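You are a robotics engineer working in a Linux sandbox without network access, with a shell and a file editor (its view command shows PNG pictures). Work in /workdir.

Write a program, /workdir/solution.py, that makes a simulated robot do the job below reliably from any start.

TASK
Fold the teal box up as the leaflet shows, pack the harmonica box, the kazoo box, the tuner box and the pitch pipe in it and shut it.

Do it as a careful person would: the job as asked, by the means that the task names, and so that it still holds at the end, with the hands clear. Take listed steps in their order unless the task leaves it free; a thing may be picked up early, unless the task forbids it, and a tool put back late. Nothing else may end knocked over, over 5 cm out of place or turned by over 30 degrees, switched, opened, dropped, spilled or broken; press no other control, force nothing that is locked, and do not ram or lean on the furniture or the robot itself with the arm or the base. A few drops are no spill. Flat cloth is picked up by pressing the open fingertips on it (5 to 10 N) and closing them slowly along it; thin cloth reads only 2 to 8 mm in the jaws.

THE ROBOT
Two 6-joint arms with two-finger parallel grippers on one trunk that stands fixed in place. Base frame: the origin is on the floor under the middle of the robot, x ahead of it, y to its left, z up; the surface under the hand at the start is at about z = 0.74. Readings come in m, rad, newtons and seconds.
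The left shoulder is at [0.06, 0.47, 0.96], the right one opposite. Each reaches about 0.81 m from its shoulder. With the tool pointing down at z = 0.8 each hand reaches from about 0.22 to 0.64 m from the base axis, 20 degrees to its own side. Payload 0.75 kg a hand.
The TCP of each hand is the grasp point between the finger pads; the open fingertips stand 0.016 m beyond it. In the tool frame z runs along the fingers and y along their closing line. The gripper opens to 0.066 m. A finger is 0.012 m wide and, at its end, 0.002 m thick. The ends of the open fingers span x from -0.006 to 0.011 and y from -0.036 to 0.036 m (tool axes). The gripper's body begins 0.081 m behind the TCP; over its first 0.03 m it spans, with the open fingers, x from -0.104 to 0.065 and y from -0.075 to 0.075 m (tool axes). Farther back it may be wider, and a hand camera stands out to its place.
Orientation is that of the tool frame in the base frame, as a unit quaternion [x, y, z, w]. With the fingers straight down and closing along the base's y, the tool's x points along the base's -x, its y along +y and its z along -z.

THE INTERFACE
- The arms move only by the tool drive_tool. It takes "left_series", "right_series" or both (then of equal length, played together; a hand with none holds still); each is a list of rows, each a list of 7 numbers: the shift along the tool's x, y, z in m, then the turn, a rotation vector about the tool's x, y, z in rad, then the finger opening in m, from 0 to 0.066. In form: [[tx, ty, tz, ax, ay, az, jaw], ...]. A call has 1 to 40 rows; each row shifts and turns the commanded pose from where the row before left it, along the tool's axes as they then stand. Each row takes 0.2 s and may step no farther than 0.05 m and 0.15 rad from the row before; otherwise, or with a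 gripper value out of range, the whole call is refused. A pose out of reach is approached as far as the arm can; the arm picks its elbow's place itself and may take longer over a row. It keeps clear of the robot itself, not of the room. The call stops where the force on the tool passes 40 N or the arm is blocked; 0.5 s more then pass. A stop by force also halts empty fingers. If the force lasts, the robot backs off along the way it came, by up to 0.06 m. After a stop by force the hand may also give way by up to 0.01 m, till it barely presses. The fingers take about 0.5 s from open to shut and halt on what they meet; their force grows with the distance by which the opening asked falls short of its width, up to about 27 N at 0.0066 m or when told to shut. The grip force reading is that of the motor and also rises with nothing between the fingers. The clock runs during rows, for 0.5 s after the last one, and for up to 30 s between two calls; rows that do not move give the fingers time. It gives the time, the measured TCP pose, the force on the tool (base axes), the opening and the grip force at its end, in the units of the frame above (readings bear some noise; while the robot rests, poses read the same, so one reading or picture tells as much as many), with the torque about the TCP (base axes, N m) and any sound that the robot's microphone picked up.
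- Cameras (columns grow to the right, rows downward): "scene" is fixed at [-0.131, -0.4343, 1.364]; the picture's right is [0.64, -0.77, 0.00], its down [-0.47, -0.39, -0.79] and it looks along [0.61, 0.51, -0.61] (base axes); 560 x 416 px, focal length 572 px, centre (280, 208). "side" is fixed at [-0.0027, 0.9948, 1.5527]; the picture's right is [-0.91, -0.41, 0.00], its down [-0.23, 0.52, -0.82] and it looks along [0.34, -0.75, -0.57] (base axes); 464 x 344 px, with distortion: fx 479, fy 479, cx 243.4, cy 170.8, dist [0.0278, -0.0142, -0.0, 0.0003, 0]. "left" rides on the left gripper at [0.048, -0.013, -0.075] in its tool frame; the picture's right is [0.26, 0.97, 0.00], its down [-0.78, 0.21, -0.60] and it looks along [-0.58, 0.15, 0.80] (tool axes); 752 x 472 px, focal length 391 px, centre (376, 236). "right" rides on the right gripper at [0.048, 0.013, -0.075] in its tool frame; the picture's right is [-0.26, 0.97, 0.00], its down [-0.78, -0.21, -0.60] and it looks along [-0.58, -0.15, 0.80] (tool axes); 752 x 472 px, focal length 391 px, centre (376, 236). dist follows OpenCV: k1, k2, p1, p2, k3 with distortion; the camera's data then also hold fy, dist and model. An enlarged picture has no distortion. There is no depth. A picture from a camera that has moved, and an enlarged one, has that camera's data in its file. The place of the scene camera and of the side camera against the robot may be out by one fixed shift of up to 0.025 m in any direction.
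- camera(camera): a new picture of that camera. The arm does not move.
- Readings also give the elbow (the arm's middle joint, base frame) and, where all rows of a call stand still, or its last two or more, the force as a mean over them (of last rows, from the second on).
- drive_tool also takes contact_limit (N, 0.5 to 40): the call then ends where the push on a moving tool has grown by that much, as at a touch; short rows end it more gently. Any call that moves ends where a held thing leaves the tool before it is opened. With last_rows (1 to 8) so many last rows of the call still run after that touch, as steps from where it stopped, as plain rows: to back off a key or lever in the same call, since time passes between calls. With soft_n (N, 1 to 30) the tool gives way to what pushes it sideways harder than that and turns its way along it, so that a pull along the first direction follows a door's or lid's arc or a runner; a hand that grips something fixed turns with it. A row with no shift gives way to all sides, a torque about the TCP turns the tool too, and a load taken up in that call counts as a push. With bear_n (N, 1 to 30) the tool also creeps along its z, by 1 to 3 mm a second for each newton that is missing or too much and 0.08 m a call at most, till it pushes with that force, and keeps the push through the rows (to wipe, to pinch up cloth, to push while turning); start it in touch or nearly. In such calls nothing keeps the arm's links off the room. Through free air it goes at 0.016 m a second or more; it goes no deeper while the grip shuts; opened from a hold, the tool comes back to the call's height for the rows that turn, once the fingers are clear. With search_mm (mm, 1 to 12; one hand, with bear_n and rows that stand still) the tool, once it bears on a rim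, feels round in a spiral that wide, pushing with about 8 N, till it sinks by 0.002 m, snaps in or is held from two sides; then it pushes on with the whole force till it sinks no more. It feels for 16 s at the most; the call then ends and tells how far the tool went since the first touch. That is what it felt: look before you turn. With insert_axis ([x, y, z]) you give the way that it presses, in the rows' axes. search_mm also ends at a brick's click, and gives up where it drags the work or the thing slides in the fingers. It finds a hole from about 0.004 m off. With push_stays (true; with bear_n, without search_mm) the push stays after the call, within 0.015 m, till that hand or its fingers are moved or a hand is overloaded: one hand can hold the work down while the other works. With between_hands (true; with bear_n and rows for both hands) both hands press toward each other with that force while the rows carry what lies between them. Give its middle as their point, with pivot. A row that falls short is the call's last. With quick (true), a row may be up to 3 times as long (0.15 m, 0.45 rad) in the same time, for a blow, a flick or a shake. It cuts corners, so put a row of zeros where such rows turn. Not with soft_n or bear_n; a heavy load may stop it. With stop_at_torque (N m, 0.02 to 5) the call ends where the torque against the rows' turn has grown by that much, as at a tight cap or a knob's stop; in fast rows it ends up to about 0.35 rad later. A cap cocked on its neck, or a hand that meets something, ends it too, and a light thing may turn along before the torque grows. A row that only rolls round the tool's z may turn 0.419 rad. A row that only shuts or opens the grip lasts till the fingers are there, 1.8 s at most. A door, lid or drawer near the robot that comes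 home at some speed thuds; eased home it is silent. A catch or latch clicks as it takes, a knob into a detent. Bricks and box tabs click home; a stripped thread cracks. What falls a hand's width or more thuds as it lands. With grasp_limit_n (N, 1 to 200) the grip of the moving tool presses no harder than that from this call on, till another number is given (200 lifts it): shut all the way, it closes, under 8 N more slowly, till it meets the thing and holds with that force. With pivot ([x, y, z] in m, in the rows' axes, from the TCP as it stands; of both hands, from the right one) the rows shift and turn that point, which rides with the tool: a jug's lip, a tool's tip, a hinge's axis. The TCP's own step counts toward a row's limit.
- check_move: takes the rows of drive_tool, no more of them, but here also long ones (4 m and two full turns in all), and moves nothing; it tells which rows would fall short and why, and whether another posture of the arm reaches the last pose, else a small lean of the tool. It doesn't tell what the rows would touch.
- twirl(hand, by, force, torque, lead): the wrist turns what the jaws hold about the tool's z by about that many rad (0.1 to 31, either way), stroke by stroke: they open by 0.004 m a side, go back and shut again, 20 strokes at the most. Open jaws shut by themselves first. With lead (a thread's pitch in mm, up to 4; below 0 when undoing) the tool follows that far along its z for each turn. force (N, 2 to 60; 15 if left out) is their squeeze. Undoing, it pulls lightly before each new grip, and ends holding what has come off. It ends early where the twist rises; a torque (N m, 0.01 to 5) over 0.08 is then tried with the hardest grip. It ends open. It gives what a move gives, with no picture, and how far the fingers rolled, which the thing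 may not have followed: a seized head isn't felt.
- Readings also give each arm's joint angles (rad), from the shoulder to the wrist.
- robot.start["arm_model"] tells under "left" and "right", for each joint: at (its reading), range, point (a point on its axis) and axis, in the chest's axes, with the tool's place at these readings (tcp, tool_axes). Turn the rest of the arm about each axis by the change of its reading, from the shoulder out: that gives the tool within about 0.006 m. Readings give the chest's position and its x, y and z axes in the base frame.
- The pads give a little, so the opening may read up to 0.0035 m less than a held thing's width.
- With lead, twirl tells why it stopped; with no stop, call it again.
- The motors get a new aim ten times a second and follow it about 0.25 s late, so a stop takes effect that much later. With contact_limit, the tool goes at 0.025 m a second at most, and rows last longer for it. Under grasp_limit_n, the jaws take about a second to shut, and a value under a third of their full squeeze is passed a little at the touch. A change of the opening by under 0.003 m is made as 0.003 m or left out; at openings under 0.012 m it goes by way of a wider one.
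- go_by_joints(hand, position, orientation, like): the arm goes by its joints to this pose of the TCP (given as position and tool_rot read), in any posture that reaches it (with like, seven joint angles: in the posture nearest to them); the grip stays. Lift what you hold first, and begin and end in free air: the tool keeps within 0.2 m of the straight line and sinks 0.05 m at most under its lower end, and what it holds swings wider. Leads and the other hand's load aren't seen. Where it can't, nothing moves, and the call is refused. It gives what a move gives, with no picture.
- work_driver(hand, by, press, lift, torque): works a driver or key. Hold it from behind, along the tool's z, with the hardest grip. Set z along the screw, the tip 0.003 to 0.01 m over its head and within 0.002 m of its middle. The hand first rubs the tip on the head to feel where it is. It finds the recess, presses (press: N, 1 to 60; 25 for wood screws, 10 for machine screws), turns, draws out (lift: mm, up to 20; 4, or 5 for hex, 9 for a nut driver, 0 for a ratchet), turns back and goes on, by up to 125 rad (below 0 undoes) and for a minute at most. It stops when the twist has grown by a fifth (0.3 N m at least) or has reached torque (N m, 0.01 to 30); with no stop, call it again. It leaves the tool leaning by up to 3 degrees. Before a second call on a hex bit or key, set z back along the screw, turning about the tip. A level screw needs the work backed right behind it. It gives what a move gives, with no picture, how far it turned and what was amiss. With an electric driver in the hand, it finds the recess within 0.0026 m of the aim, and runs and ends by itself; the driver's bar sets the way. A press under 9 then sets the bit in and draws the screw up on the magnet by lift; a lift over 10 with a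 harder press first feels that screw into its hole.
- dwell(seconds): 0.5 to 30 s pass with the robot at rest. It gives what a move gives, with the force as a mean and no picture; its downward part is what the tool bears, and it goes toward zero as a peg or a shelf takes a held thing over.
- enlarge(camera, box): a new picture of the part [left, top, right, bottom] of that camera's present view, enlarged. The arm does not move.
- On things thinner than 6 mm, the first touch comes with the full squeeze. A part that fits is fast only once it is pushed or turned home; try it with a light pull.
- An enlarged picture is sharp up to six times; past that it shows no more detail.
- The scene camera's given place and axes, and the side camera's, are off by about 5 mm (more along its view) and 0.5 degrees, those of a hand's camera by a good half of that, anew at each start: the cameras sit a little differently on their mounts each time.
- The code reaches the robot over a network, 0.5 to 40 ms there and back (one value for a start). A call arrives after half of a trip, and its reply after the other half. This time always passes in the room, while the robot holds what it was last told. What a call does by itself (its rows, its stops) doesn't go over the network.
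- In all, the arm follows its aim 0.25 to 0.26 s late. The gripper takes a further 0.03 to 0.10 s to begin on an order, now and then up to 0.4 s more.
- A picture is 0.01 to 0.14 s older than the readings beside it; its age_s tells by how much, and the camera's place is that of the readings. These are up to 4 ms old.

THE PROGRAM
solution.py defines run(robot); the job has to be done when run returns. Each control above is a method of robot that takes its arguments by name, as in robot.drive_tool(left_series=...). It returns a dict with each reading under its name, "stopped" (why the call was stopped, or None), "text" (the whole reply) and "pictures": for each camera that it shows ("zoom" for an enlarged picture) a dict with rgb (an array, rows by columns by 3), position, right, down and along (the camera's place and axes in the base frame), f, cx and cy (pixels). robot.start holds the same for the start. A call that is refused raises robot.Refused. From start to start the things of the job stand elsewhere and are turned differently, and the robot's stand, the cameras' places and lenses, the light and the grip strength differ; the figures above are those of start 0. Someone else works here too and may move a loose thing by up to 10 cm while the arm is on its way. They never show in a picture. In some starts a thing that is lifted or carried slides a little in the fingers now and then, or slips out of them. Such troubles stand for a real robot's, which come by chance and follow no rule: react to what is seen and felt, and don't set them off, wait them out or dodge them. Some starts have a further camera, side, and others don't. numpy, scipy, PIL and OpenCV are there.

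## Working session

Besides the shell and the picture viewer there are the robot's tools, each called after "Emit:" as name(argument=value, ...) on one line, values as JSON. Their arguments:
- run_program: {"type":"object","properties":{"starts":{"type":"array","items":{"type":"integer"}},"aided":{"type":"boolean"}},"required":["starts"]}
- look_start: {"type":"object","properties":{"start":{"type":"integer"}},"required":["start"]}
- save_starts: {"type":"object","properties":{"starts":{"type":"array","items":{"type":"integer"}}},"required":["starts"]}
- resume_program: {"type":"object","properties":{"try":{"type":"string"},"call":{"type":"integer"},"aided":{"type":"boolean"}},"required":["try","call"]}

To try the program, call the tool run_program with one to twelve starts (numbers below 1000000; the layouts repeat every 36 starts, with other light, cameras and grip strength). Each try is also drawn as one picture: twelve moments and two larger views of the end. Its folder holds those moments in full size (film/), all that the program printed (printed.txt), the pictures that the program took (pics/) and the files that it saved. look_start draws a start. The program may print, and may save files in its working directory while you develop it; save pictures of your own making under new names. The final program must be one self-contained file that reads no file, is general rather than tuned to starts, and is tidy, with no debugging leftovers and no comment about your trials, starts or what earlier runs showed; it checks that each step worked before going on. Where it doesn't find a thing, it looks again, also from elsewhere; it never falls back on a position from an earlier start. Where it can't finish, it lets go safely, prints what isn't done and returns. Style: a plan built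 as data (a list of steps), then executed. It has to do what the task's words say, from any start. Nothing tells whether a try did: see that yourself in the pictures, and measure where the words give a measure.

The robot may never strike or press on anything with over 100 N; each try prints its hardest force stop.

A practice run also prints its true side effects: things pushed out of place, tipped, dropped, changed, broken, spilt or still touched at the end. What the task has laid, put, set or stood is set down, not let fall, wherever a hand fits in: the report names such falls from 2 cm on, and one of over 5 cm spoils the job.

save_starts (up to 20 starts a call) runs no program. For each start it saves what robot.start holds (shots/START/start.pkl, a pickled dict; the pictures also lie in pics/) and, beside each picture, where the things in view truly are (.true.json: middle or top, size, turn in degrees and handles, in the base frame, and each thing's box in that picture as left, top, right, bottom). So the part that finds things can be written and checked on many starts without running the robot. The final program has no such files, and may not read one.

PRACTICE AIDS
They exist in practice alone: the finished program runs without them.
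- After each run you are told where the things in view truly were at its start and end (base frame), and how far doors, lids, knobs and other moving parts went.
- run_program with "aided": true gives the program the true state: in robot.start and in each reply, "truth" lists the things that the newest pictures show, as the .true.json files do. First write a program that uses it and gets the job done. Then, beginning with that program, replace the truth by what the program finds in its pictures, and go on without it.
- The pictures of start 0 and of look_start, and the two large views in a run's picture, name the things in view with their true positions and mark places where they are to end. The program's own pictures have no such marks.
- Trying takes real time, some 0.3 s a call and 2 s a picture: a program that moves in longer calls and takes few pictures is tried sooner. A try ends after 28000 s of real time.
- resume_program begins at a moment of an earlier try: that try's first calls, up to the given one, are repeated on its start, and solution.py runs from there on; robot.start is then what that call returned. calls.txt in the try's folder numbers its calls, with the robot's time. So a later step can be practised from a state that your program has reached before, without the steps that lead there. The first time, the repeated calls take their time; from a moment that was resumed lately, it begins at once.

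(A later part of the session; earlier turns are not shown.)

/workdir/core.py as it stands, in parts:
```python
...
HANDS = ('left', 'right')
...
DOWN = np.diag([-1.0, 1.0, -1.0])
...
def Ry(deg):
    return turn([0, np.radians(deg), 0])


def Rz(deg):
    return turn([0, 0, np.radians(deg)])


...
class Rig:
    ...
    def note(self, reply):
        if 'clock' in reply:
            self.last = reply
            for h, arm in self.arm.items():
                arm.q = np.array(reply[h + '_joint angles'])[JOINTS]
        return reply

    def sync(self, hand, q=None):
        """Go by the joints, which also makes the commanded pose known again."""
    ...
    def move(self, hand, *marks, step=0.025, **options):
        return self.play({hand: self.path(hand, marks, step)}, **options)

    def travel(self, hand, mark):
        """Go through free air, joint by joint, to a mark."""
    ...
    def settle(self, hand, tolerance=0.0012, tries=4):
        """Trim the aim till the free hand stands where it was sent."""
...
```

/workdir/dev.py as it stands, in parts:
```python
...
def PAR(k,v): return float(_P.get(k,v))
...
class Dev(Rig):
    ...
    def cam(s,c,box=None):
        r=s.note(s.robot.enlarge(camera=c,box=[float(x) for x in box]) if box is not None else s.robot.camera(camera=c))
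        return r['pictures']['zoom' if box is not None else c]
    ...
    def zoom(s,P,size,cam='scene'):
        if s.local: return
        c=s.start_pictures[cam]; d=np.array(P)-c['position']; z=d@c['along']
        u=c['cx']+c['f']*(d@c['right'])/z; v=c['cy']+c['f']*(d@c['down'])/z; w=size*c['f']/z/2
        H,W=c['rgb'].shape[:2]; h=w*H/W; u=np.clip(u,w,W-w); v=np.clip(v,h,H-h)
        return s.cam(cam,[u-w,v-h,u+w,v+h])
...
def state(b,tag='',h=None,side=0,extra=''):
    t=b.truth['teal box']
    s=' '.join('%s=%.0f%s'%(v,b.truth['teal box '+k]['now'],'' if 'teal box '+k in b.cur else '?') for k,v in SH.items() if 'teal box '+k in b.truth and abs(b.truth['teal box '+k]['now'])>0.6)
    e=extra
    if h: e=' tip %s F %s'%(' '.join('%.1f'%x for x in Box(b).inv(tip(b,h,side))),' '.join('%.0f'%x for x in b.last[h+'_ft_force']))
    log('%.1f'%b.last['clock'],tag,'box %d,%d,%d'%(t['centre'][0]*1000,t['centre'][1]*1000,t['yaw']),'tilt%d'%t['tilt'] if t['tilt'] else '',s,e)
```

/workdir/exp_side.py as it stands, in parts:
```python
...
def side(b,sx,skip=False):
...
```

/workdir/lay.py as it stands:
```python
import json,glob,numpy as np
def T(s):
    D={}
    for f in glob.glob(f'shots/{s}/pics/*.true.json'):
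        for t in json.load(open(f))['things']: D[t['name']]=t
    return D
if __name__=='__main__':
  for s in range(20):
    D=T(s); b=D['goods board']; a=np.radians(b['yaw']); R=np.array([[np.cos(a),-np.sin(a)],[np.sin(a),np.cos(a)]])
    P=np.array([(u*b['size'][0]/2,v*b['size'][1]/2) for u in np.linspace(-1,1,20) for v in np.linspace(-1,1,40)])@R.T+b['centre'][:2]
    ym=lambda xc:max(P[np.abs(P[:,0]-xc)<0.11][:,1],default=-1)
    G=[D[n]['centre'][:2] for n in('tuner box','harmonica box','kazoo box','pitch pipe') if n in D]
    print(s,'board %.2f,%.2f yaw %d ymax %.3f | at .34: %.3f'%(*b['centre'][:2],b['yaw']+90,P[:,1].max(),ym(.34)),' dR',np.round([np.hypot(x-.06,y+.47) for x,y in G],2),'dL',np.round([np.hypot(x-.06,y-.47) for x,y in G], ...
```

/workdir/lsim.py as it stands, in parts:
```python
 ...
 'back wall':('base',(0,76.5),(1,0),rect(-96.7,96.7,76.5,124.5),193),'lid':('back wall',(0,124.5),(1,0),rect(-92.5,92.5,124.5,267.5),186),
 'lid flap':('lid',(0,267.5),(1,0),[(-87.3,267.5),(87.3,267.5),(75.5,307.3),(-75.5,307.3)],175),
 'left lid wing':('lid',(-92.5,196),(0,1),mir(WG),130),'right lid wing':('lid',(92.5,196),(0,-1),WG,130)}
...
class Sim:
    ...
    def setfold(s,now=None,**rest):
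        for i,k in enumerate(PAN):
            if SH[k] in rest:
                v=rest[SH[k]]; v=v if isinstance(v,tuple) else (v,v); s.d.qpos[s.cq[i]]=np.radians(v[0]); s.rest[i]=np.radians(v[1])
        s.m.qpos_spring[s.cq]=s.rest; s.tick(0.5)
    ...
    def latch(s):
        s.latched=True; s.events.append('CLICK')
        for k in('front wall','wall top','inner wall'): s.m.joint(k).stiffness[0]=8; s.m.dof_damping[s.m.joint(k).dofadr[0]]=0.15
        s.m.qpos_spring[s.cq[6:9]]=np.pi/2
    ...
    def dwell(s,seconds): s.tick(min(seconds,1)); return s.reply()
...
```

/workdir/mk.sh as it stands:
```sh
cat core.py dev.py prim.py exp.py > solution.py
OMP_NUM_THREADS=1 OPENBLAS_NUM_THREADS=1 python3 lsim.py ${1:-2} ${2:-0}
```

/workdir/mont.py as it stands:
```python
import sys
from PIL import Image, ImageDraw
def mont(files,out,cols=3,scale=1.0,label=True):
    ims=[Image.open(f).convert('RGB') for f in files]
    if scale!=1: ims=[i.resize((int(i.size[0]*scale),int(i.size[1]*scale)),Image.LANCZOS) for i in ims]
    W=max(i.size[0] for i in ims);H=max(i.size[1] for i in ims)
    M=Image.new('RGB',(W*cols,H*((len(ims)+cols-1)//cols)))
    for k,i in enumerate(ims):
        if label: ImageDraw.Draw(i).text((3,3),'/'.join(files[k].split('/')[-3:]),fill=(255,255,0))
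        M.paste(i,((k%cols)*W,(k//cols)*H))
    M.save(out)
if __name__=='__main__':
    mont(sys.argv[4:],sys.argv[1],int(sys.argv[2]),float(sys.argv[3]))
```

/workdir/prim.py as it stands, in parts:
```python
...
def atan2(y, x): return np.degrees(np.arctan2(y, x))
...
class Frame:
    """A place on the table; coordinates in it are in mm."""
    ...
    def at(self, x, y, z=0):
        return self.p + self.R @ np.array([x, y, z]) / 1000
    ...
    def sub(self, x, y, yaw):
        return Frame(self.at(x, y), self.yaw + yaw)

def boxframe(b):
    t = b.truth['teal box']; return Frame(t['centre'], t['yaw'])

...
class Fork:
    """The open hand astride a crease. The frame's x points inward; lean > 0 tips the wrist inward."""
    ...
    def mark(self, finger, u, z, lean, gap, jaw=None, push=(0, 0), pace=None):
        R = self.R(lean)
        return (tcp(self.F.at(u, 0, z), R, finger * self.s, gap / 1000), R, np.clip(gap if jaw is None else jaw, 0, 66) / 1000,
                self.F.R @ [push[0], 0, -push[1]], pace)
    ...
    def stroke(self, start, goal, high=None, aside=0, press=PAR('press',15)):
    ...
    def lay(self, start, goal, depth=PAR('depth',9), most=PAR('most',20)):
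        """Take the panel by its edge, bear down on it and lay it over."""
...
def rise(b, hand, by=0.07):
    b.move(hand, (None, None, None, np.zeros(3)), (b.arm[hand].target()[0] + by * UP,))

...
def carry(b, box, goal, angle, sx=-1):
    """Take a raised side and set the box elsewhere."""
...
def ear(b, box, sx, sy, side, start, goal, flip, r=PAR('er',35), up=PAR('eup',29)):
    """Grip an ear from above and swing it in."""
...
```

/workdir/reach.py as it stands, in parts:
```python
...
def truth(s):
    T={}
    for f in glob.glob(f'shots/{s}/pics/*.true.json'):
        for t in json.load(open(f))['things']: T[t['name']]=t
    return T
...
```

```bash
cd /workdir && python3 mont.py tmp/m.png 2 1 runs/033_start2/pics/467_zoom.png runs/033_start2/pics/468_zoom.png shots/2/pics/000_scene.png shots/2/pics/000_side.png && tail -5 runs/033_start2/calls.txt | cut -c1-200; cat runs/033_start2/printed.txt | tail -20 | cut -c1-300; python3 -c "
import json
from lay import T
for k,v in T(2).items(): print(k,{a:b for a,b in v.items() if a not in('name','box')})
" | cut -c1-260
```

```text
420 398.2 s drive_tool
421 398.2 s check_move
422 400.0 s drive_tool
423 400.0 s enlarge
424 400.0 s enlarge
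teal box {'centre': [0.399, 0.106, 0.741], 'size': [0.193, 0.153, 0.003], 'yaw': 19.0, 'tilt': 0, 'foot_top_z': [0.74, 0.743]}
harmonica box {'centre': [0.383, -0.19, 0.759], 'size': [0.108, 0.034, 0.023], 'yaw': -88.0, 'tilt': 0, 'foot_top_z': [0.748, 0.771]}
teal box inside {'top': [0.398, 0.107, 0.743], 'size': [0.166, 0.116], 'yaw': 19.0}
kazoo box {'centre': [0.456, -0.186, 0.759], 'size': [0.1, 0.03, 0.022], 'yaw': -85.0, 'tilt': 0, 'foot_top_z': [0.748, 0.77]}
tuner box {'centre': [0.309, -0.195, 0.759], 'size': [0.062, 0.044, 0.022], 'yaw': -91.0, 'tilt': 0, 'foot_top_z': [0.748, 0.77]}
pitch pipe {'centre': [0.533, -0.181, 0.757], 'size': [0.048, 0.048, 0.019], 'yaw': -86.0, 'tilt': 0, 'foot_top_z': [0.748, 0.767]}
goods board {'centre': [0.423, -0.188, 0.744], 'size': [0.13, 0.3, 0.008], 'yaw': -86.0, 'tilt': 0, 'foot_top_z': [0.74, 0.748]}
teal box left side {'centre': [0.285, 0.066, 0.741], 'moves': 'turns', 'axis': [-0.33, 0.94, 0.0], 'pivot': [0.307, 0.074, 0.741], 'now': 0.0, 'shut_open': [90.0, 0.0]}
teal box left front ear {'centre': [0.318, -0.031, 0.741], 'handles': [[0.335, -0.049, 0.741]], 'moves': 'turns', 'axis': [-0.94, -0.33, 0.0], 'pivot': [0.308, -0.003, 0.741], 'now': -0.0, 'shut_open': [90.0, 0.0]}
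teal box left back ear {'centre': [0.252, 0.161, 0.741], 'handles': [[0.254, 0.183, 0.741]], 'moves': 'turns', 'axis': [0.94, 0.33, 0.0], 'pivot': [0.26, 0.135, 0.741], 'now': 0.0, 'shut_open': [90.0, 0.0]}
teal box inner wall {'centre': [0.449, -0.041, 0.741], 'handles': [[0.454, -0.056, 0.741]], 'moves': 'turns', 'axis': [-0.94, -0.33, 0.0], 'pivot': [0.442, -0.019, 0.741], 'now': -0.0, 'shut_open': [90.0, 0.0]}
teal box front wall {'centre': [0.432, 0.01, 0.741], 'moves': 'turns', 'axis': [-0.94, -0.33, 0.0], 'pivot': [0.424, 0.033, 0.741], 'now': -0.0, 'shut_open': [90.0, 0.0]}
teal box wall top {'centre': [0.441, -0.016, 0.741], 'moves': 'turns', 'axis': [-0.94, -0.33, 0.0], 'pivot': [0.439, -0.012, 0.741], 'now': -0.0, 'shut_open': [90.0, 0.0]}
teal box back wall {'centre': [0.366, 0.201, 0.741], 'moves': 'turns', 'axis': [0.94, 0.33, 0.0], 'pivot': [0.373, 0.178, 0.741], 'now': -0.0, 'shut_open': [90.0, 0.0]}
teal box left lid wing {'centre': [0.229, 0.258, 0.741], 'handles': [[0.212, 0.264, 0.741]], 'moves': 'turns', 'axis': [-0.33, 0.94, 0.0], 'pivot': [0.247, 0.261, 0.741], 'now': 0.0, 'shut_open': [90.0, 0.0]}
teal box lid {'centre': [0.334, 0.291, 0.741], 'moves': 'turns', 'axis': [0.94, 0.33, 0.0], 'pivot': [0.358, 0.223, 0.741], 'now': 0.0, 'shut_open': [90.0, 0.0]}
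```

View /workdir/tmp/m.png

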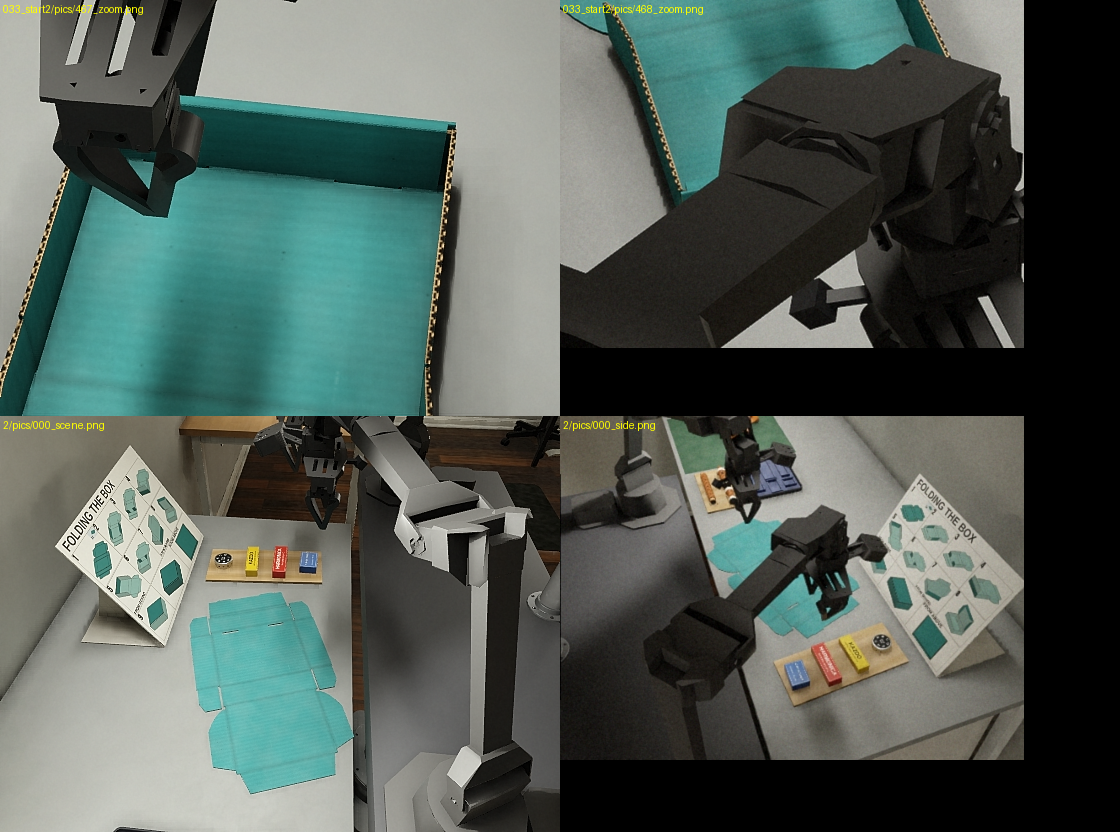

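```bash
cd /workdir && for d in runs/0{18,19,20,21,22,26,27,28,29,30,31,32,33}*; do echo "$d sol $(stat -c %y $d/solution.py | cut -c12-19) film $(stat -c %y $d/film.png | cut -c12-19) first $(ls -tr $d/pics | head -1) $(stat -c %y $d/pics/$(ls -tr $d/pics | head -1) | cut -c12-19) $(tail -1 $d/calls.txt | cut -c1-30)"; done; stat -c %y solution.py; cat runs/033_start2/log.txt | cut -c1-170
```

```text
runs/018_start2 sol 10:27:24 film 00:00:00 first 100_zoom.png 00:00:00 119 179.2 s dwell
runs/019_start2 sol 10:35:45 film 00:00:00 first 073_zoom.png 00:00:00 137 228.3 s dwell
runs/020_start2 sol 10:41:55 film 00:00:00 first 000_side.png 00:00:00 128 119.0 s go_by_joints
runs/020_start38 sol 10:41:55 film 00:00:00 first 000_side.png 00:00:00 128 117.7 s go_by_joints
runs/021_start2 sol 11:09:28 film 00:00:00 first 000_side.png 00:00:00 92 95.9 s drive_tool
runs/022_start2 sol 11:25:38 film 00:00:00 first 000_side.png 00:00:00 88 101.4 s drive_tool
runs/026_start2 sol 12:19:41 film 00:00:00 first 025_side.png 00:00:00 242 242.2 s check_move
runs/027_start2 sol 12:29:38 film 00:00:00 first 239_scene.png 00:00:00 299 282.4 s drive_tool
runs/028_start2 sol 12:46:19 film 00:00:00 first 588_zoom.png 00:00:00 544 505.9 s enlarge
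runs/029_start2 sol 13:02:57 film 00:00:00 first 505_zoom.png 00:00:00 462 446.3 s enlarge
runs/030_start2 sol 13:12:25 film 00:00:00 first 484_zoom.png 00:00:00 441 424.3 s enlarge
runs/031_start2 sol 13:30:40 film 00:00:00 first 455_zoom.png 00:00:00 413 388.1 s enlarge
runs/032_start2 sol 13:39:17 film 00:00:00 first 473_zoom.png 00:00:00 429 403.0 s enlarge
runs/033_start2 sol 13:46:15 film 00:00:00 first 468_zoom.png 00:00:00 424 400.0 s enlarge
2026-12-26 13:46:01.394585622 +0000
338.1 PREBENT box 378,182,-2  LS=82 RS=81 LF=77 RF=77 RB=-1 WT=14 IW=-1 
354.9 wedge box 378,182,-2  LS=82 RS=81 LF=77 RF=77 LB=-8 RB=-1 WT=14 IW=-1  tip -64.0 -182.9 4.6 F -6 -11 4
356.7 up 14,32 box 378,182,-2  LS=82 RS=81 FW=13 LF=77 RF=77 LB=-8 RB=-1 WT=32 IW=9  tip -62.8 -160.7 48.1 F 2 -2 -10
358.5 up 42,31 box 378,182,-2  LS=82 RS=81 FW=38 LF=77 RF=77 LB=-8 RB=-1 WT=33 IW=9  tip -61.3 -129.1 77.4 F -6 -15 2
360.3 up 16,15 box 378,182,-2  LS=82 RS=81 FW=15 LF=77 RF=77 LB=-8 RB=-1 WT=16 IW=1  tip -63.6 -175.6 32.4 F 1 2 4
361.0 eased box 378,182,-2  LS=82 RS=81 FW=15 LF=77 RF=77 LB=-8 RB=-1 WT=16 IW=1 
363.3 wedge box 378,182,-2  LS=82 RS=81 FW=15 LF=77 RF=77 LB=-8 RB=-1 WT=16 IW=1  tip -64.4 -170.7 17.9 F -6 -11 4
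365.1 up 41,31 box 378,182,-2  LS=81 RS=80 FW=44 LF=78 RF=77 LB=-8 RB=-1 WT=28 IW=6  tip -60.6 -123.5 63.2 F -6 -14 4
366.9 up 88,31 box 378,182,-2  LS=77 RS=76 FW=90 LF=94 RF=95 LB=-8 RB=-1 WT=28 IW=6  tip -59.5 -60.7 74.4 F -6 -11 6
368.6 up 88,55 box 378,182,-2  LS=77 RS=77 FW=94 LF=106 RF=105 LB=-8 RB=-1 WT=39 IW=9  tip -59.2 -51.8 67.9 F -5 -11 11
370.4 up 89,86 box 378,182,-2  LS=81 RS=81 FW=93 LF=113 RF=113 LB=-8 RB=-1 WT=62 IW=10  tip -59.1 -46.8 60.5 F -6 -15 20
376.6 unanchored box 378,182,-2  LS=84 RS=84 FW=92 LF=115 RF=115 LB=-8 RB=-1 WT=72 IW=10 
379.7 *above box 378,182,-2  LS=86 RS=86 FW=92 LF=115 RF=115 LB=-8 RB=-1 WT=75 IW=12 out -10.4,49.1 in 34.6,53.5 gap 45.2 grip 0.4 F 2,5,10
381.3 *18 box 378,182,-2  LS=92 RS=92 FW=91 LF=112 RF=112 LB=-8 RB=-1 WT=87 IW=11 out -8.7,42.7 in 35.9,45.7 gap 44.7 grip 0.1 F -11,-11,13
383.0 *32 box 378,182,-2  LS=92 RS=92 FW=91 LF=111 RF=111 LB=-8 RB=-1 WT=85 IW=15 out -1.0,45.3 in 35.0,45.2 gap 36.0 grip 9.0 F -2,-2,27
389.9 *alone box 378,182,-2  LS=92 RS=92 FW=91 LF=108 RF=108 LB=-8? RB=-1 WT=82 IW=22 out -1.5,44.1 in 34.0,43.8 gap 35.5 grip 7.5 F 1,1,21
391.6 *52 box 377,184,-2  LS=90 RS=90 FW=90 LF=90 RF=90 LB=-8? RB=-1 WT=90 IW=48 out -2.2,35.0 in 26.9,30.3 gap 29.5 grip 3.5 F -3,-4,7
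392.7 *seated box 378,180,-3  LS=90 RS=90 FW=90 LF=90 RF=90 LB=-8? RB=-1 WT=98 IW=56 out -9.6,21.4 in 22.4,12.2 gap 33.3 grip 2.1 F -2,-2,9
394.7 *shut box 377,184,-2  LS=88 RS=88 FW=90 LF=90 RF=90 LB=-8? RB=-1 WT=72 IW=108 out -0.3,18.2 in 8.6,17.4 gap 9.0 grip 23.1 F 9,10,6
396.4 *seat box 379,181,-2  LS=89 RS=89 FW=90 LF=90 RF=90 LB=-8? RB=-1 WT=78 IW=103 out -8.4,18.4 in 5.1,14.6 gap 14.0 grip 23.1 F 1,-2,16
398.2 *off box 379,182,-2  LS=89 RS=89 FW=90 LF=90 RF=90 LB=-8? RB=-1 WT=78 IW=101 out -26.7,79.3 in 23.3,79.0 gap 50.0 grip 0.0 F 11,11,1
400.0 END box 379,182,-2  LS=89 RS=89 FW=90 LF=90? RF=90 LB=-8 RB=-1 WT=78 IW=101 
```

```bash
cd /workdir && python3 lay.py; python3 -c "
from lay import T
for s in range(20):
    D=T(s); print(s,[(n[:3],*[round(x,2) for x in D[n]['centre'][:2]],int(D[n]['yaw'])) for n in('tuner box','harmonica box','kazoo box','pitch pipe') if n in D], sorted(k for k in D if not k.startswith('teal') and k not in ('tuner box','harmonica box','kazoo box','pitch pipe','goods board')))
"
```

```text
0 board 0.43,-0.17 yaw 5 ymax -0.092 | at .34: -0.103  dR [0.38 0.44 0.5  0.57] dL [0.7  0.72 0.75 0.79]
1 board 0.47,-0.20 yaw -20 ymax -0.093 | at .34: -0.093  dR [0.43 0.47 0.51 0.56] dL [0.7  0.76 0.82 0.88]
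2 board 0.42,-0.19 yaw 4 ymax -0.113 | at .34: -0.121  dR [0.37 0.43 0.49 0.55] dL [0.71 0.73 0.77 0.8 ]
3 board 0.55,-0.14 yaw 5 ymax -0.061 | at .34: -0.083  dR [0.49 0.55 0.62 0.69] dL [0.72 0.76 0.8  0.84]
4 board 0.48,-0.15 yaw -14 ymax -0.047 | at .34: -0.047  dR [0.47 0.51 0.56 0.61] dL [0.67 0.72 0.77 0.83]
5 board 0.44,-0.11 yaw 14 ymax -0.013 | at .34: -0.044  dR [0.43 0.49 0.55 0.62] dL [0.67 0.68 0.71 0.74]
6 board 0.42,-0.09 yaw 0 ymax -0.026 | at .34: -0.026  dR [0.45 0.5  0.55 0.61] dL [0.61 0.65 0.69 0.73]
7 board 0.42,-0.15 yaw -18 ymax -0.046 | at .34: -0.046  dR [0.43 0.46 0.49 0.54] dL [0.64 0.69 0.74 0.8 ]
8 board 0.38,-0.16 yaw 222 ymax -0.015 | at .34: -0.015  dR [0.56 0.48 0.41 0.33] dL [0.69 0.7  0.72 0.74]
9 board 0.43,-0.19 yaw 10 ymax -0.098 | at .34: -0.119  dR [0.37 0.43 0.5  0.57] dL [0.72 0.74 0.77 0.8 ]
10 board 0.39,-0.16 yaw 158 ymax -0.046 | at .34: -0.046  dR [0.51 0.47 0.44 0.42] dL [0.8  0.74 0.69 0.63]
11 board 0.42,-0.12 yaw 195 ymax -0.023 | at .34: -0.051  dR [0.61 0.54 0.47 0.41] dL [0.74 0.71 0.69 0.68]
12 board 0.46,-0.10 yaw -87 ymax 0.054 | at .34: 0.050  dR [0.63 0.57 0.53 0.48] dL [0.6  0.66 0.72 0.79]
13 board 0.46,-0.07 yaw 197 ymax 0.040 | at .34: -0.003  dR [0.67 0.6  0.54 0.47] dL [0.72 0.68 0.66 0.64]
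14 board 0.43,-0.11 yaw 16 ymax -0.007 | at .34: -0.039  dR [0.42 0.48 0.55 0.62] dL [0.67 0.68 0.7  0.73]
15 board 0.43,-0.18 yaw -1 ymax -0.108 | at .34: -0.108  dR [0.39 0.44 0.5  0.56] dL [0.69 0.73 0.76 0.81]
16 board 0.44,-0.09 yaw 13 ymax 0.003 | at .34: -0.026  dR [0.44 0.5  0.56 0.63] dL [0.65 0.67 0.69 0.73]
17 board 0.42,-0.07 yaw -24 ymax 0.054 | at .34: 0.054  dR [0.52 0.53 0.55 0.59] dL [0.55 0.61 0.68 0.74]
18 board 0.42,-0.10 yaw 3 ymax -0.023 | at .34: -0.030  dR [0.44 0.49 0.55 0.61] dL [0.62 0.65 0.69 0.73]
19 board 0.43,-0.10 yaw -6 ymax -0.022 | at .34: -0.022  dR [0.46 0.5  0.54 0.6 ] dL [0.62 0.66 0.7  0.76]
0 [('tun', 0.31, -0.18, -90), ('har', 0.39, -0.17, -87), ('kaz', 0.46, -0.17, -84), ('pit', 0.54, -0.16, -85)] []
1 [('tun', 0.36, -0.17, -115), ('har', 0.44, -0.19, -112), ('kaz', 0.5, -0.22, -109), ('pit', 0.58, -0.24, -110)] []
2 [('tun', 0.31, -0.2, -91), ('har', 0.38, -0.19, -88), ('kaz', 0.46, -0.19, -85), ('pit', 0.53, -0.18, -86)] []
3 [('tun', 0.43, -0.15, -90), ('har', 0.51, -0.14, -87), ('kaz', 0.58, -0.14, -84), ('pit', 0.66, -0.13, -85)] []
4 [('tun', 0.37, -0.12, -108), ('har', 0.45, -0.14, -105), ('kaz', 0.52, -0.15, -102), ('pit', 0.59, -0.17, -104)] []
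5 [('tun', 0.33, -0.14, -80), ('har', 0.4, -0.12, -77), ('kaz', 0.47, -0.1, -74), ('pit', 0.55, -0.08, -76)] []
6 [('tun', 0.31, -0.09, -95), ('har', 0.38, -0.09, -92), ('kaz', 0.46, -0.09, -89), ('pit', 0.53, -0.09, -90)] []
7 [('tun', 0.31, -0.12, -113), ('har', 0.38, -0.14, -110), ('kaz', 0.45, -0.16, -107), ('pit', 0.52, -0.19, -108)] []
8 [('tun', 0.46, -0.09, 127), ('har', 0.41, -0.14, 130), ('kaz', 0.35, -0.18, 133), ('pit', 0.29, -0.24, 132)] []
9 [('tun', 0.32, -0.21, -85), ('har', 0.39, -0.19, -82), ('kaz', 0.46, -0.18, -79), ('pit', 0.54, -0.17, -80)] []
10 [('tun', 0.5, -0.2, 64), ('har', 0.43, -0.18, 67), ('kaz', 0.36, -0.15, 70), ('pit', 0.29, -0.12, 68)] []
11 [('tun', 0.54, -0.09, 101), ('har', 0.46, -0.11, 104), ('kaz', 0.39, -0.13, 107), ('pit', 0.32, -0.15, 105)] []
12 [('tun', 0.46, 0.02, 178), ('har', 0.46, -0.06, -179), ('kaz', 0.46, -0.13, -176), ('pit', 0.47, -0.21, -177)] []
13 [('tun', 0.57, -0.03, 103), ('har', 0.5, -0.05, 106), ('kaz', 0.43, -0.08, 109), ('pit', 0.35, -0.1, 107)] []
14 [('tun', 0.32, -0.14, -79), ('har', 0.39, -0.12, -76), ('kaz', 0.47, -0.1, -73), ('pit', 0.54, -0.08, -74)] []
15 [('tun', 0.32, -0.17, -95), ('har', 0.39, -0.18, -92), ('kaz', 0.47, -0.18, -89), ('pit', 0.54, -0.18, -91)] []
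16 [('tun', 0.33, -0.12, -82), ('har', 0.4, -0.1, -79), ('kaz', 0.47, -0.09, -76), ('pit', 0.55, -0.07, -77)] []
17 [('tun', 0.32, -0.02, -119), ('har', 0.39, -0.05, -116), ('kaz', 0.45, -0.08, -113), ('pit', 0.52, -0.11, -114)] []
18 [('tun', 0.31, -0.1, -92), ('har', 0.38, -0.1, -89), ('kaz', 0.46, -0.1, -86), ('pit', 0.53, -0.09, -87)] []
19 [('tun', 0.32, -0.09, -101), ('har', 0.39, -0.1, -98), ('kaz', 0.46, -0.1, -95), ('pit', 0.54, -0.11, -96)] []
```

```bash
cd /workdir && cat >> prim.py <<'EOF'

def fingertip(b, hand, box, P, tilt=None, push=(0, 0, 0), pace=None, aim=None):
    """The shut fingers with their lowest corner on a point of the box, reaching over from their own side."""
    p = box.at(*P); d = (p - b.arm[hand].shoulder)[:2]
    if tilt is None: tilt = np.clip(np.degrees(np.arcsin(np.clip((np.hypot(*d) - 0.56) / 0.2, 0, 1))), 8, 45)
    if aim is None: aim = atan2(d[1], d[0]) - box.yaw
    R = box.R @ Rz(aim) @ Ry(-tilt) @ Rz(180 if hand == 'right' else 0) @ DOWN
    return p - R @ [-0.003 if hand == 'right' else 0.007, 0, 0.016], R, 0, box.R @ push, pace

def pin(b, box, x, y=-73, z=51, force=15):
    on = lambda dz, f=0, pace=None: fingertip(b, 'right', box, (x, y, z + dz), push=(0, 0, -f), pace=pace, aim=75)
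    b.travel('right', on(max(40, 90 - z))); b.move('right', on(8)); b.settle('right')
    b.move('right', on(0, pace=0.004), on(0, force)); state(b, 'pinned', 'right')

def unpin(b, by=0.07):
    rise(b, 'right', by); b.travel('right', PARK['right'])

def carry_front(b, box, goal):
    def on(F, z, gap):
        return Fork(b, 'left', F.sub(0, -73, 90), 1).mark(0, 0, z, 0, gap)
    b.travel('left', on(box, 85, 40)); b.move('left', on(box, 60, 40)); b.settle('left')
    b.move('left', on(box, 26, 40), on(box, 26, 0), on(box, 26, 0), grasp_limit_n=200); state(b, 'held')
    way = [Frame(box.p + u * (goal.p - box.p), box.yaw + u * (goal.yaw - box.yaw)) for u in np.linspace(0, 1, 9)]
    b.move('left', *[on(F, 28, 0) for F in way], on(goal, 26, 0), step=0.015)
    b.move('left', on(goal, 26, 40), on(goal, 26, 40), on(goal, 85, 40)); state(b, 'carried')

def wing(b, sx, now):
    n = ('left', 'right')[sx > 0] + ' lid wing'
    A = lambda: Fork(b, 'left', boxframe(b).sub(92.5 * sx, 211, 90 + 90 * sx), -sx, 39.5)
    A().stroke(0, 33, high=80)
    for k in range(5):
        A().stroke(now(b, n), 125)
        if now(b, n) > 50: break
    A().lay(now(b, n), PAR('wgoal', 166)); rise(b, 'left', 0.03)

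def flap(b, now):
    A = lambda: Fork(b, 'left', boxframe(b).sub(0, 267.5, -90), PAR('fflip', -1), 39.8)
    A().stroke(0, 33, high=80)
    for k in range(4):
        A().stroke(now(b, 'lid flap'), 92)
        if now(b, 'lid flap') > 40: break
    rise(b, 'left', 0.08)
EOF
cat > exp.py <<'EOF'
PARK={'right':([0.33,-0.2,0.93],DOWN,0.0),'left':([0.40,0.25,0.93],DOWN,0.066)}
def now(b,n): return b.truth['teal box '+n]['now']
def run(robot):
    b=Dev(robot)
    for h in HANDS: b.sync(h)
    if b.local:
        robot.setfold(LS=(90,82),RS=(90,82),LF=(90,77),RF=(90,77),FW=90,WT=90,IW=90); robot.latch(); b.note(robot.dwell(seconds=0.5))
    else:
        b.cam('side'); b.cam('scene')
    state(b,'FRONT')
    carry(b,boxframe(b),Frame((0.40,0.12),0),89)
    for sx in (-1,1):
        box=boxframe(b)
        if sx<0: pin(b,box,0)
        ear(b,box,sx,1,90,now(b,('left','right')[sx>0]+' back ear'),155,sx)
    b.travel('left',PARK['left']); unpin(b)
    state(b,'EARS')
    carry(b,boxframe(b),Frame((0.43,0.12),0),89)
    wing(b,-1,now); wing(b,1,now); flap(b,now)
    state(b,'END'); b.zoom(boxframe(b).at(0,100,20),0.5,'scene')
EOF
time BOX="(0.379,0.182,-2)" sh mk.sh | cut -c1-200
```

```text
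TEXT CLICK
2.4 FRONT box 378,181,-1  LS=90 RS=90 FW=90 LF=90 RF=90 WT=90 IW=90 
8.5 held box 379,181,-1  LS=90 RS=90 FW=90 LF=90 RF=90 WT=90 IW=90 
13.2 carried box 399,121,0  LS=90 RS=90 FW=90 LF=90 RF=90 WT=90 IW=90 
TEXT TOUCH leftd405/rightrail
21.0 pinned box 400,121,0  LS=90 RS=90 FW=90 LF=90 RF=90 WT=90 IW=90  tip -0.5 -67.8 52.8 F -2 -3 27
TEXT TOUCH leftd405/rightmotor
31.0 ear held box 400,122,0 tilt1 LS=90 RS=90 FW=90 BW=-1 LF=90 RF=90 WT=90 IW=90 
34.8 swing 47 box 400,122,0 tilt2 LS=90 RS=90 FW=90 BW=-1 LF=90 RF=90 LB=47 WT=90 IW=90 LID=-1 
38.6 swing 101 box 399,123,0 tilt2 LS=90 RS=90 FW=90 BW=-1 LF=90 RF=90 LB=101 WT=91 IW=90 LID=-1 
TEXT TOUCH leftd405/rightcam
41.9 swing 155 box 401,124,-1 tilt2 LS=91 RS=90 FW=89 BW=-1 LF=90 RF=90 LB=118 WT=91 IW=90 LID=-1 
46.3 back box 399,123,0 tilt2 LS=90 RS=90 FW=90 BW=-1 LF=90 RF=90 LB=83 WT=90 IW=90 LID=-1 
48.4 ear rest box 399,123,0  LS=90 RS=90 FW=90 LF=90 RF=90 LB=70 WT=90 IW=90 
55.1 ear held box 399,124,0 tilt1 LS=90 RS=90 FW=90 BW=-1 LF=90 RF=90 LB=67 WT=90 IW=90 
58.9 swing 47 box 400,124,0 tilt2 LS=90 RS=90 FW=90 BW=-1 LF=90 RF=90 LB=67 RB=47 WT=90 IW=90 LID=-1 
62.6 swing 101 box 400,124,0 tilt2 LS=90 RS=90 FW=90 BW=-1 LF=90 RF=90 LB=67 RB=101 WT=90 IW=90 LID=-1 
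65.9 swing 155 box 402,124,0 tilt1 LS=90 RS=90 FW=90 BW=-1 LF=90 RF=90 LB=67 RB=146 WT=90 IW=90 LID=-1 
70.3 back box 400,125,0 tilt1 LS=90 RS=90 FW=90 BW=-1 LF=90 RF=90 LB=67 RB=84 WT=90 IW=90 LID=-1 
72.4 ear rest box 400,125,0  LS=90 RS=90 FW=90 LF=90 RF=90 LB=67 RB=82 WT=90 IW=90 
79.4 EARS box 400,124,0  LS=90 RS=90 FW=90 LF=90 RF=90 LB=67 RB=79 WT=90 IW=90 
86.2 held box 399,124,0  LS=90 RS=90 FW=90 LF=90 RF=90 LB=67 RB=79 WT=90 IW=90 
90.8 carried box 429,119,0  LS=90 RS=90 FW=90 LF=90 RF=90 LB=67 RB=79 WT=90 IW=90 
96.0 stand box 429,119,0  LS=90 RS=90 FW=90 LF=90 RF=90 LB=67 RB=79 WT=90 IW=90 out -47.0,0.5 in 18.9,3.1 gap 66.0 grip 0.0 F -0,1,32
97.9 touch box 428,119,0  LS=90 RS=90 FW=90 LF=90 RF=90 LB=67 RB=79 WT=90 IW=90 LW=1 out -40.3,0.6 in 13.2,2.8 gap 53.5 grip 4.2 F -2,0,27
101.0 *fold 33 box 428,119,0  LS=90 RS=90 FW=90 LF=90 RF=90 LB=67 RB=79 WT=90 IW=90 out -30.3,19.7 in 15.4,3.5 gap 48.5 grip 0.0 F -8,3,29
102.7 rest box 428,119,0  LS=90 RS=90 FW=90 LF=90 RF=90 LB=67 RB=79 WT=90 IW=90 out -49.1,10.0 in 13.4,9.6 gap 62.5 grip 0.0 F 7,-3,-9
105.6 stand box 428,119,0  LS=90 RS=90 FW=90 LF=90 RF=90 LB=67 RB=79 WT=90 IW=90 out -43.5,0.5 in 22.3,3.6 gap 65.8 grip 0.0 F 1,-1,23
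107.5 touch box 427,120,0  LS=90 RS=90 FW=90 LF=90 RF=90 LB=67 RB=79 WT=90 IW=90 out -40.9,0.6 in 16.0,2.8 gap 57.0 grip 4.5 F -6,0,27
112.0 *fold 64 box 426,120,0  LS=90 RS=90 FW=90 LF=90 RF=90 LB=67 RB=79 WT=90 IW=90 out -17.1,32.1 in 17.0,3.8 gap 44.3 grip 0.0 F -12,4,25
113.9 rest box 426,120,0  LS=90 RS=90 FW=90 LF=90 RF=90 LB=67 RB=79 WT=90 IW=90 out -46.6,24.8 in 14.1,10.4 gap 62.4 grip 0.0 F 8,-3,-9
117.2 stand box 426,120,0  LS=90 RS=90 FW=90 LF=90 RF=90 LB=67 RB=79 WT=90 IW=90 out -45.8,0.5 in 20.1,3.3 gap 65.9 grip 0.0 F 0,-0,28
119.1 touch box 425,121,0  LS=90 RS=90 FW=90 LF=90 RF=90 LB=67 RB=79 WT=90 IW=90 out -41.2,0.6 in 13.7,2.8 gap 54.9 grip 5.2 F -5,0,28
123.6 *fold 64 box 424,122,1  LS=90 RS=90 FW=90 LF=90 RF=90 LB=67 RB=79 WT=90 IW=90 out -17.4,31.4 in 13.8,3.8 gap 41.6 grip 0.0 F -12,4,23
125.7 rest box 424,121,1  LS=90 RS=90 FW=90 LF=90 RF=90 LB=67 RB=79 WT=90 IW=90 out -46.5,25.3 in 12.1,11.2 gap 60.2 grip 0.0 F 8,-3,-9
128.3 stand box 424,121,1  LS=90 RS=90 FW=90 LF=90 RF=90 LB=67 RB=79 WT=90 IW=90 out -45.5,0.5 in 20.4,3.3 gap 65.9 grip 0.0 F -0,1,27
130.2 touch box 423,122,1  LS=90 RS=90 FW=90 LF=90 RF=90 LB=67 RB=79 WT=90 IW=90 out -41.3,0.7 in 13.9,2.8 gap 55.3 grip 5.4 F -5,1,27
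134.7 *fold 64 box 422,123,1  LS=90 RS=90 FW=90 LF=90 RF=90 LB=67 RB=79 WT=90 IW=90 out -16.8,31.9 in 15.3,3.8 gap 42.6 grip 0.0 F -10,4,26
136.8 rest box 422,122,2  LS=90 RS=90 FW=90 LF=90 RF=90 LB=67 RB=79 WT=90 IW=90 out -44.7,25.7 in 14.2,11.6 gap 60.6 grip 0.0 F 7,-3,-9
139.4 stand box 422,123,2  LS=90 RS=90 FW=90 LF=90 RF=90 LB=67 RB=79 WT=90 IW=90 out -44.5,0.5 in 21.3,3.5 gap 65.9 grip 0.0 F 1,-0,28
141.3 touch box 421,123,2  LS=90 RS=90 FW=90 LF=90 RF=90 LB=67 RB=79 WT=90 IW=90 out -41.3,0.6 in 15.0,2.8 gap 56.4 grip 6.1 F -6,0,27
145.8 *fold 64 box 420,124,2  LS=90 RS=90 FW=90 LF=90 RF=90 LB=67 RB=79 WT=90 IW=90 out -17.5,32.1 in 15.6,3.8 gap 43.6 grip 0.0 F -11,4,24
147.7 rest box 420,123,2  LS=90 RS=90 FW=90 LF=90 RF=90 LB=67 RB=79 WT=90 IW=90 out -46.0,25.6 in 13.8,11.5 gap 61.4 grip 0.0 F 7,-3,-9
151.0 stand box 420,124,2  LS=90 RS=90 FW=90 LF=90 RF=90 LB=67 RB=79 WT=90 IW=90 out -46.2,0.5 in 19.7,3.3 gap 65.9 grip 0.0 F 2,-0,23
153.0 touch box 419,124,2  LS=90 RS=90 FW=90 LF=90 RF=90 LB=67 RB=79 WT=90 IW=90 out -40.9,0.7 in 13.5,2.8 gap 54.4 grip 4.7 F -3,-1,25
157.5 *fold 64 box 417,125,3  LS=90 RS=90 FW=90 LF=90 RF=90 LB=67 RB=79 WT=90 IW=90 out -18.7,31.5 in 12.2,3.9 gap 41.5 grip 0.0 F -11,4,22
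159.6 rest box 417,125,3  LS=90 RS=90 FW=90 LF=90 RF=90 LB=67 RB=79 WT=90 IW=90 out -47.7,25.7 in 10.5,11.7 gap 59.9 grip 0.0 F 7,-3,-9
STOP force 41
163.5 *grip box 421,122,2  LS=90 RS=90 FW=90 LF=90 RF=90 LB=67 RB=79 WT=90 IW=90 out -28.2,3.1 in -28.2,3.1 gap -0.0 grip 22.0 F -7,5,23
167.8 *swung box 420,123,2  LS=90 RS=90 FW=90 LF=90 RF=90 LB=67 RB=79 WT=90 IW=90 out 26.6,12.6 in 26.5,12.6 gap -0.0 grip 22.0 F -10,3,11
170.3 *laid box 421,123,2  LS=90 RS=90 FW=90 LF=90 RF=90 LB=67 RB=79 WT=90 IW=90 out 26.1,8.9 in 37.6,3.3 gap 12.7 grip 0.0 F 3,-1,18
177.2 *rest box 420,123,2  LS=90 RS=90 FW=90 LF=90 RF=90 LB=67 RB=79 WT=90 IW=90 out -17.6,52.8 in 18.4,52.8 gap 36.0 grip 0.0 F 7,-4,-7
184.5 stand box 420,123,2  LS=90 RS=90 FW=90 LF=90 RF=90 LB=67 RB=79 WT=90 IW=90 out -43.2,0.5 in 22.3,3.7 gap 65.5 grip 0.0 F 7,-2,26
186.4 touch box 420,123,2  LS=90 RS=90 FW=90 LF=90 RF=90 LB=67 RB=79 WT=90 IW=90 out -40.9,0.6 in 15.9,2.8 gap 56.9 grip 4.3 F -12,3,21
189.5 *fold 33 box 421,123,2  LS=90 RS=90 FW=90 LF=90 RF=90 LB=67 RB=79 WT=90 IW=90 out -29.7,19.7 in 19.4,3.2 gap 51.8 grip 0.0 F -8,3,27
191.2 rest box 420,123,2  LS=90 RS=90 FW=90 LF=90 RF=90 LB=67 RB=79 WT=90 IW=90 out -48.7,13.1 in 17.2,12.7 gap 65.9 grip 0.0 F -1,1,-10
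193.4 stand box 420,123,2  LS=90 RS=90 FW=90 LF=90 RF=90 LB=67 RB=79 WT=90 IW=90 out -44.2,0.5 in 21.3,3.5 gap 65.6 grip 0.0 F 0,0,24
195.3 touch box 421,123,2  LS=90 RS=90 FW=90 LF=90 RF=90 LB=67 RB=79 WT=90 IW=90 out -41.4,0.7 in 14.7,2.8 gap 56.1 grip 5.1 F -11,3,21
199.8 *fold 64 box 420,123,2  LS=90 RS=90 FW=90 LF=90 RF=90 LB=67 RB=79 WT=90 IW=90 out -13.5,31.7 in 19.6,3.9 gap 43.3 grip 0.0 F -6,2,30
201.7 rest box 420,123,2  LS=90 RS=90 FW=90 LF=90 RF=90 LB=67 RB=79 WT=90 IW=90 out -40.2,24.8 in 19.7,11.0 gap 61.5 grip 0.0 F -0,1,-10
204.3 stand box 420,123,2  LS=90 RS=90 FW=90 LF=90 RF=90 LB=67 RB=79 WT=90 IW=90 out -44.1,0.5 in 21.5,3.5 gap 65.6 grip 0.0 F 2,-0,23
206.2 touch box 421,124,2  LS=90 RS=90 FW=90 LF=90 RF=90 LB=67 RB=79 WT=90 IW=90 out -41.0,0.7 in 15.6,2.9 gap 56.6 grip 6.3 F -11,3,21
210.7 *fold 64 box 421,124,2  LS=90 RS=90 FW=90 LF=90 RF=90 LB=67 RB=79 WT=90 IW=90 out -14.4,31.7 in 18.8,3.8 gap 43.3 grip 0.0 F -6,2,31
212.6 rest box 420,124,2  LS=90 RS=90 FW=90 LF=90 RF=90 LB=67 RB=79 WT=90 IW=90 out -44.2,27.2 in 15.7,12.6 gap 61.6 grip 0.0 F -0,1,-10
215.9 stand box 420,124,2  LS=90 RS=90 FW=90 LF=90 RF=90 LB=67 RB=79 WT=90 IW=90 out -45.7,0.5 in 20.1,3.3 gap 65.8 grip 0.0 F 1,-0,25
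217.8 touch box 421,124,2  LS=90 RS=90 FW=90 LF=90 RF=90 LB=67 RB=79 WT=90 IW=90 out -40.8,0.7 in 14.1,2.8 gap 54.9 grip 5.4 F -9,2,24
222.3 *fold 64 box 421,124,2  LS=90 RS=90 FW=90 LF=90 RF=90 LB=67 RB=79 WT=90 IW=90 out -12.7,30.9 in 18.4,3.8 gap 41.2 grip 0.0 F -6,2,31
224.4 rest box 420,125,2  LS=90 RS=90 FW=90 LF=90 RF=90 LB=67 RB=79 WT=90 IW=90 out -39.8,23.3 in 18.8,9.5 gap 60.2 grip 0.0 F -0,1,-10
228.4 stand box 420,125,2  LS=90 RS=90 FW=90 LF=90 RF=90 LB=67 RB=79 WT=90 IW=90 out -43.9,0.5 in 21.8,3.5 gap 65.7 grip 0.0 F 2,-1,25
230.3 touch box 421,125,2  LS=90 RS=90 FW=90 LF=90 RF=90 LB=67 RB=79 WT=90 IW=90 out -40.9,0.6 in 16.1,2.7 gap 57.0 grip 7.0 F -12,3,23
234.8 *fold 64 box 421,125,2  LS=90 RS=90 FW=90 LF=90 RF=90 LB=67 RB=79 WT=90 IW=90 out -14.3,31.7 in 19.0,3.8 gap 43.4 grip 0.0 F -7,3,33
236.7 rest box 420,126,2  LS=90 RS=90 FW=90 LF=90 RF=90 LB=67 RB=79 WT=90 IW=90 out -43.0,26.5 in 17.2,12.3 gap 61.9 grip 0.0 F -0,1,-10
239.3 stand box 420,126,2  LS=90 RS=90 FW=90 LF=90 RF=90 LB=67 RB=79 WT=90 IW=90 out -44.9,0.5 in 20.8,3.4 gap 65.7 grip 0.0 F -3,1,24
241.2 touch box 421,126,2  LS=90 RS=90 FW=90 LF=90 RF=90 LB=67 RB=79 WT=90 IW=90 out -41.3,0.7 in 14.3,2.8 gap 55.7 grip 5.5 F -13,3,20
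245.7 *fold 64 box 421,126,2  LS=90 RS=90 FW=90 LF=90 RF=90 LB=67 RB=79 WT=90 IW=90 out -13.7,31.5 in 18.7,3.7 gap 42.7 grip 0.0 F -6,2,34
247.6 rest box 420,127,2  LS=90 RS=90 FW=90 LF=90 RF=90 LB=67 RB=79 WT=90 IW=90 out -41.8,24.9 in 17.5,10.9 gap 60.9 grip 0.0 F -0,1,-10
253.7 *grip box 417,126,2  LS=90 RS=90 FW=90 LF=90 RF=90 LB=67 RB=79 WT=90 IW=90 out -36.4,2.9 in -36.4,2.9 gap -0.0 grip 22.0 F 14,-5,17
258.0 *swung box 398,113,10  LS=90 RS=90 FW=90 LF=90 RF=90 LB=67 RB=79 WT=90 IW=90 out 33.0,3.9 in 33.0,4.0 gap -0.0 grip 22.0 F -4,-0,19
STOP force 40
259.3 *laid box 397,113,10  LS=90 RS=90 FW=90 LF=90 RF=90 LB=67 RB=79 WT=90 IW=90 out 24.9,14.0 in 35.9,4.2 gap 14.7 grip 0.0 F -1,1,1
266.8 *rest box 399,117,9  LS=90 RS=90 FW=90 LF=90 RF=90 LB=67 RB=79 WT=90 IW=90 out -17.7,51.2 in 18.3,51.3 gap 36.0 grip 0.0 F 13,-4,7
274.5 stand box 399,117,9  LS=90 RS=90 FW=90 LF=90 RF=90 LB=67 RB=79 WT=90 IW=90 out -45.9,0.5 in 19.9,3.5 gap 65.9 grip 0.0 F 0,1,27
276.4 touch box 399,120,9  LS=90 RS=90 FW=90 LF=90 RF=90 LB=67 RB=79 WT=90 IW=90 out -43.0,0.6 in 12.3,2.9 gap 55.3 grip 6.3 F -6,-1,27
279.5 *fold 33 box 399,121,9  LS=90 RS=90 FW=90 LF=90 RF=90 LB=67 RB=79 WT=90 IW=90 out -29.4,19.8 in 17.6,3.4 gap 49.8 grip 0.0 F -5,-6,26
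281.2 rest box 399,120,9  LS=90 RS=90 FW=90 LF=90 RF=90 LB=67 RB=79 WT=90 IW=90 out -46.9,10.1 in 16.9,9.9 gap 63.8 grip 0.0 F 3,7,-9
284.1 stand box 399,120,9  LS=90 RS=90 FW=90 LF=90 RF=90 LB=67 RB=79 WT=90 IW=90 out -44.5,0.5 in 21.3,3.7 gap 65.9 grip 0.0 F 1,1,26
286.0 touch box 399,123,9  LS=90 RS=90 FW=90 LF=90 RF=90 LB=67 RB=79 WT=90 IW=90 out -42.3,0.6 in 14.1,2.9 gap 56.4 grip 5.0 F -6,-0,27
290.5 *fold 64 box 399,124,10  LS=90 RS=90 FW=90 LF=90 RF=90 LB=67 RB=79 WT=90 IW=90 out -15.2,32.0 in 18.1,3.7 gap 43.7 grip 0.0 F -7,-7,27
292.4 rest box 399,124,10  LS=90 RS=90 FW=90 LF=90 RF=90 LB=67 RB=79 WT=90 IW=90 out -44.2,23.9 in 15.8,9.4 gap 61.8 grip 0.0 F 5,7,-9
295.0 stand box 399,124,10  LS=90 RS=90 FW=90 LF=90 RF=90 LB=67 RB=79 WT=90 IW=90 out -45.1,0.5 in 20.8,3.4 gap 65.9 grip 0.0 F -0,-1,30
296.9 touch box 398,128,10  LS=90 RS=90 FW=90 LF=90 RF=90 LB=67 RB=79 WT=90 IW=90 out -42.8,0.6 in 13.5,2.9 gap 56.3 grip 7.0 F -6,-0,29
301.4 *fold 64 box 398,129,10  LS=90 RS=90 FW=90 LF=90 RF=90 LB=67 RB=79 WT=90 IW=90 out -15.3,32.0 in 17.4,3.7 gap 43.3 grip 0.0 F -7,-7,26
303.3 rest box 398,129,10  LS=90 RS=90 FW=90 LF=90 RF=90 LB=67 RB=79 WT=90 IW=90 out -43.4,24.7 in 16.2,10.5 gap 61.2 grip 0.0 F 5,7,-9
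305.9 stand box 398,129,10  LS=90 RS=90 FW=90 LF=90 RF=90 LB=67 RB=79 WT=90 IW=90 out -45.0,0.5 in 20.9,3.6 gap 65.9 grip 0.0 F -0,-1,28
307.8 touch box 398,132,10  LS=90 RS=90 FW=90 LF=90 RF=90 LB=67 RB=79 WT=90 IW=90 out -42.8,0.6 in 13.2,2.9 gap 56.1 grip 5.7 F -6,0,27
312.3 *fold 64 box 398,134,10  LS=90 RS=90 FW=90 LF=90 RF=90 LB=67 RB=79 WT=90 IW=90 out -16.1,32.2 in 16.5,3.7 gap 43.3 grip 0.0 F -7,-7,27
314.2 rest box 398,134,10  LS=90 RS=90 FW=90 LF=90 RF=90 LB=67 RB=79 WT=90 IW=90 out -44.1,24.5 in 15.5,10.3 gap 61.3 grip 0.0 F 4,7,-9
316.8 stand box 398,134,10  LS=90 RS=90 FW=90 LF=90 RF=90 LB=67 RB=79 WT=90 IW=90 out -45.1,0.5 in 20.7,3.5 gap 65.9 grip 0.0 F 1,0,27
318.7 touch box 398,137,10  LS=90 RS=90 FW=90 LF=90 RF=90 LB=67 RB=79 WT=90 IW=90 out -42.7,0.6 in 13.3,2.9 gap 56.0 grip 6.1 F -6,-0,27
323.2 *fold 64 box 397,138,10  LS=90 RS=90 FW=90 LF=90 RF=90 LB=67 RB=79 WT=90 IW=90 out -15.2,32.0 in 17.6,3.8 gap 43.3 grip 0.0 F -7,-7,25
325.1 rest box 397,139,10  LS=90 RS=90 FW=90 LF=90 RF=90 LB=67 RB=79 WT=90 IW=90 out -42.5,25.7 in 17.0,11.7 gap 61.1 grip 0.0 F 4,7,-9
326.9 END box 397,139,10  LS=90 RS=90 FW=90 LF=90 RF=90 LB=67 RB=79 WT=90 IW=90 
sim 327s real 54s
real	0m56.337s
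user	0m51.149s
sys	0m0.214s
```

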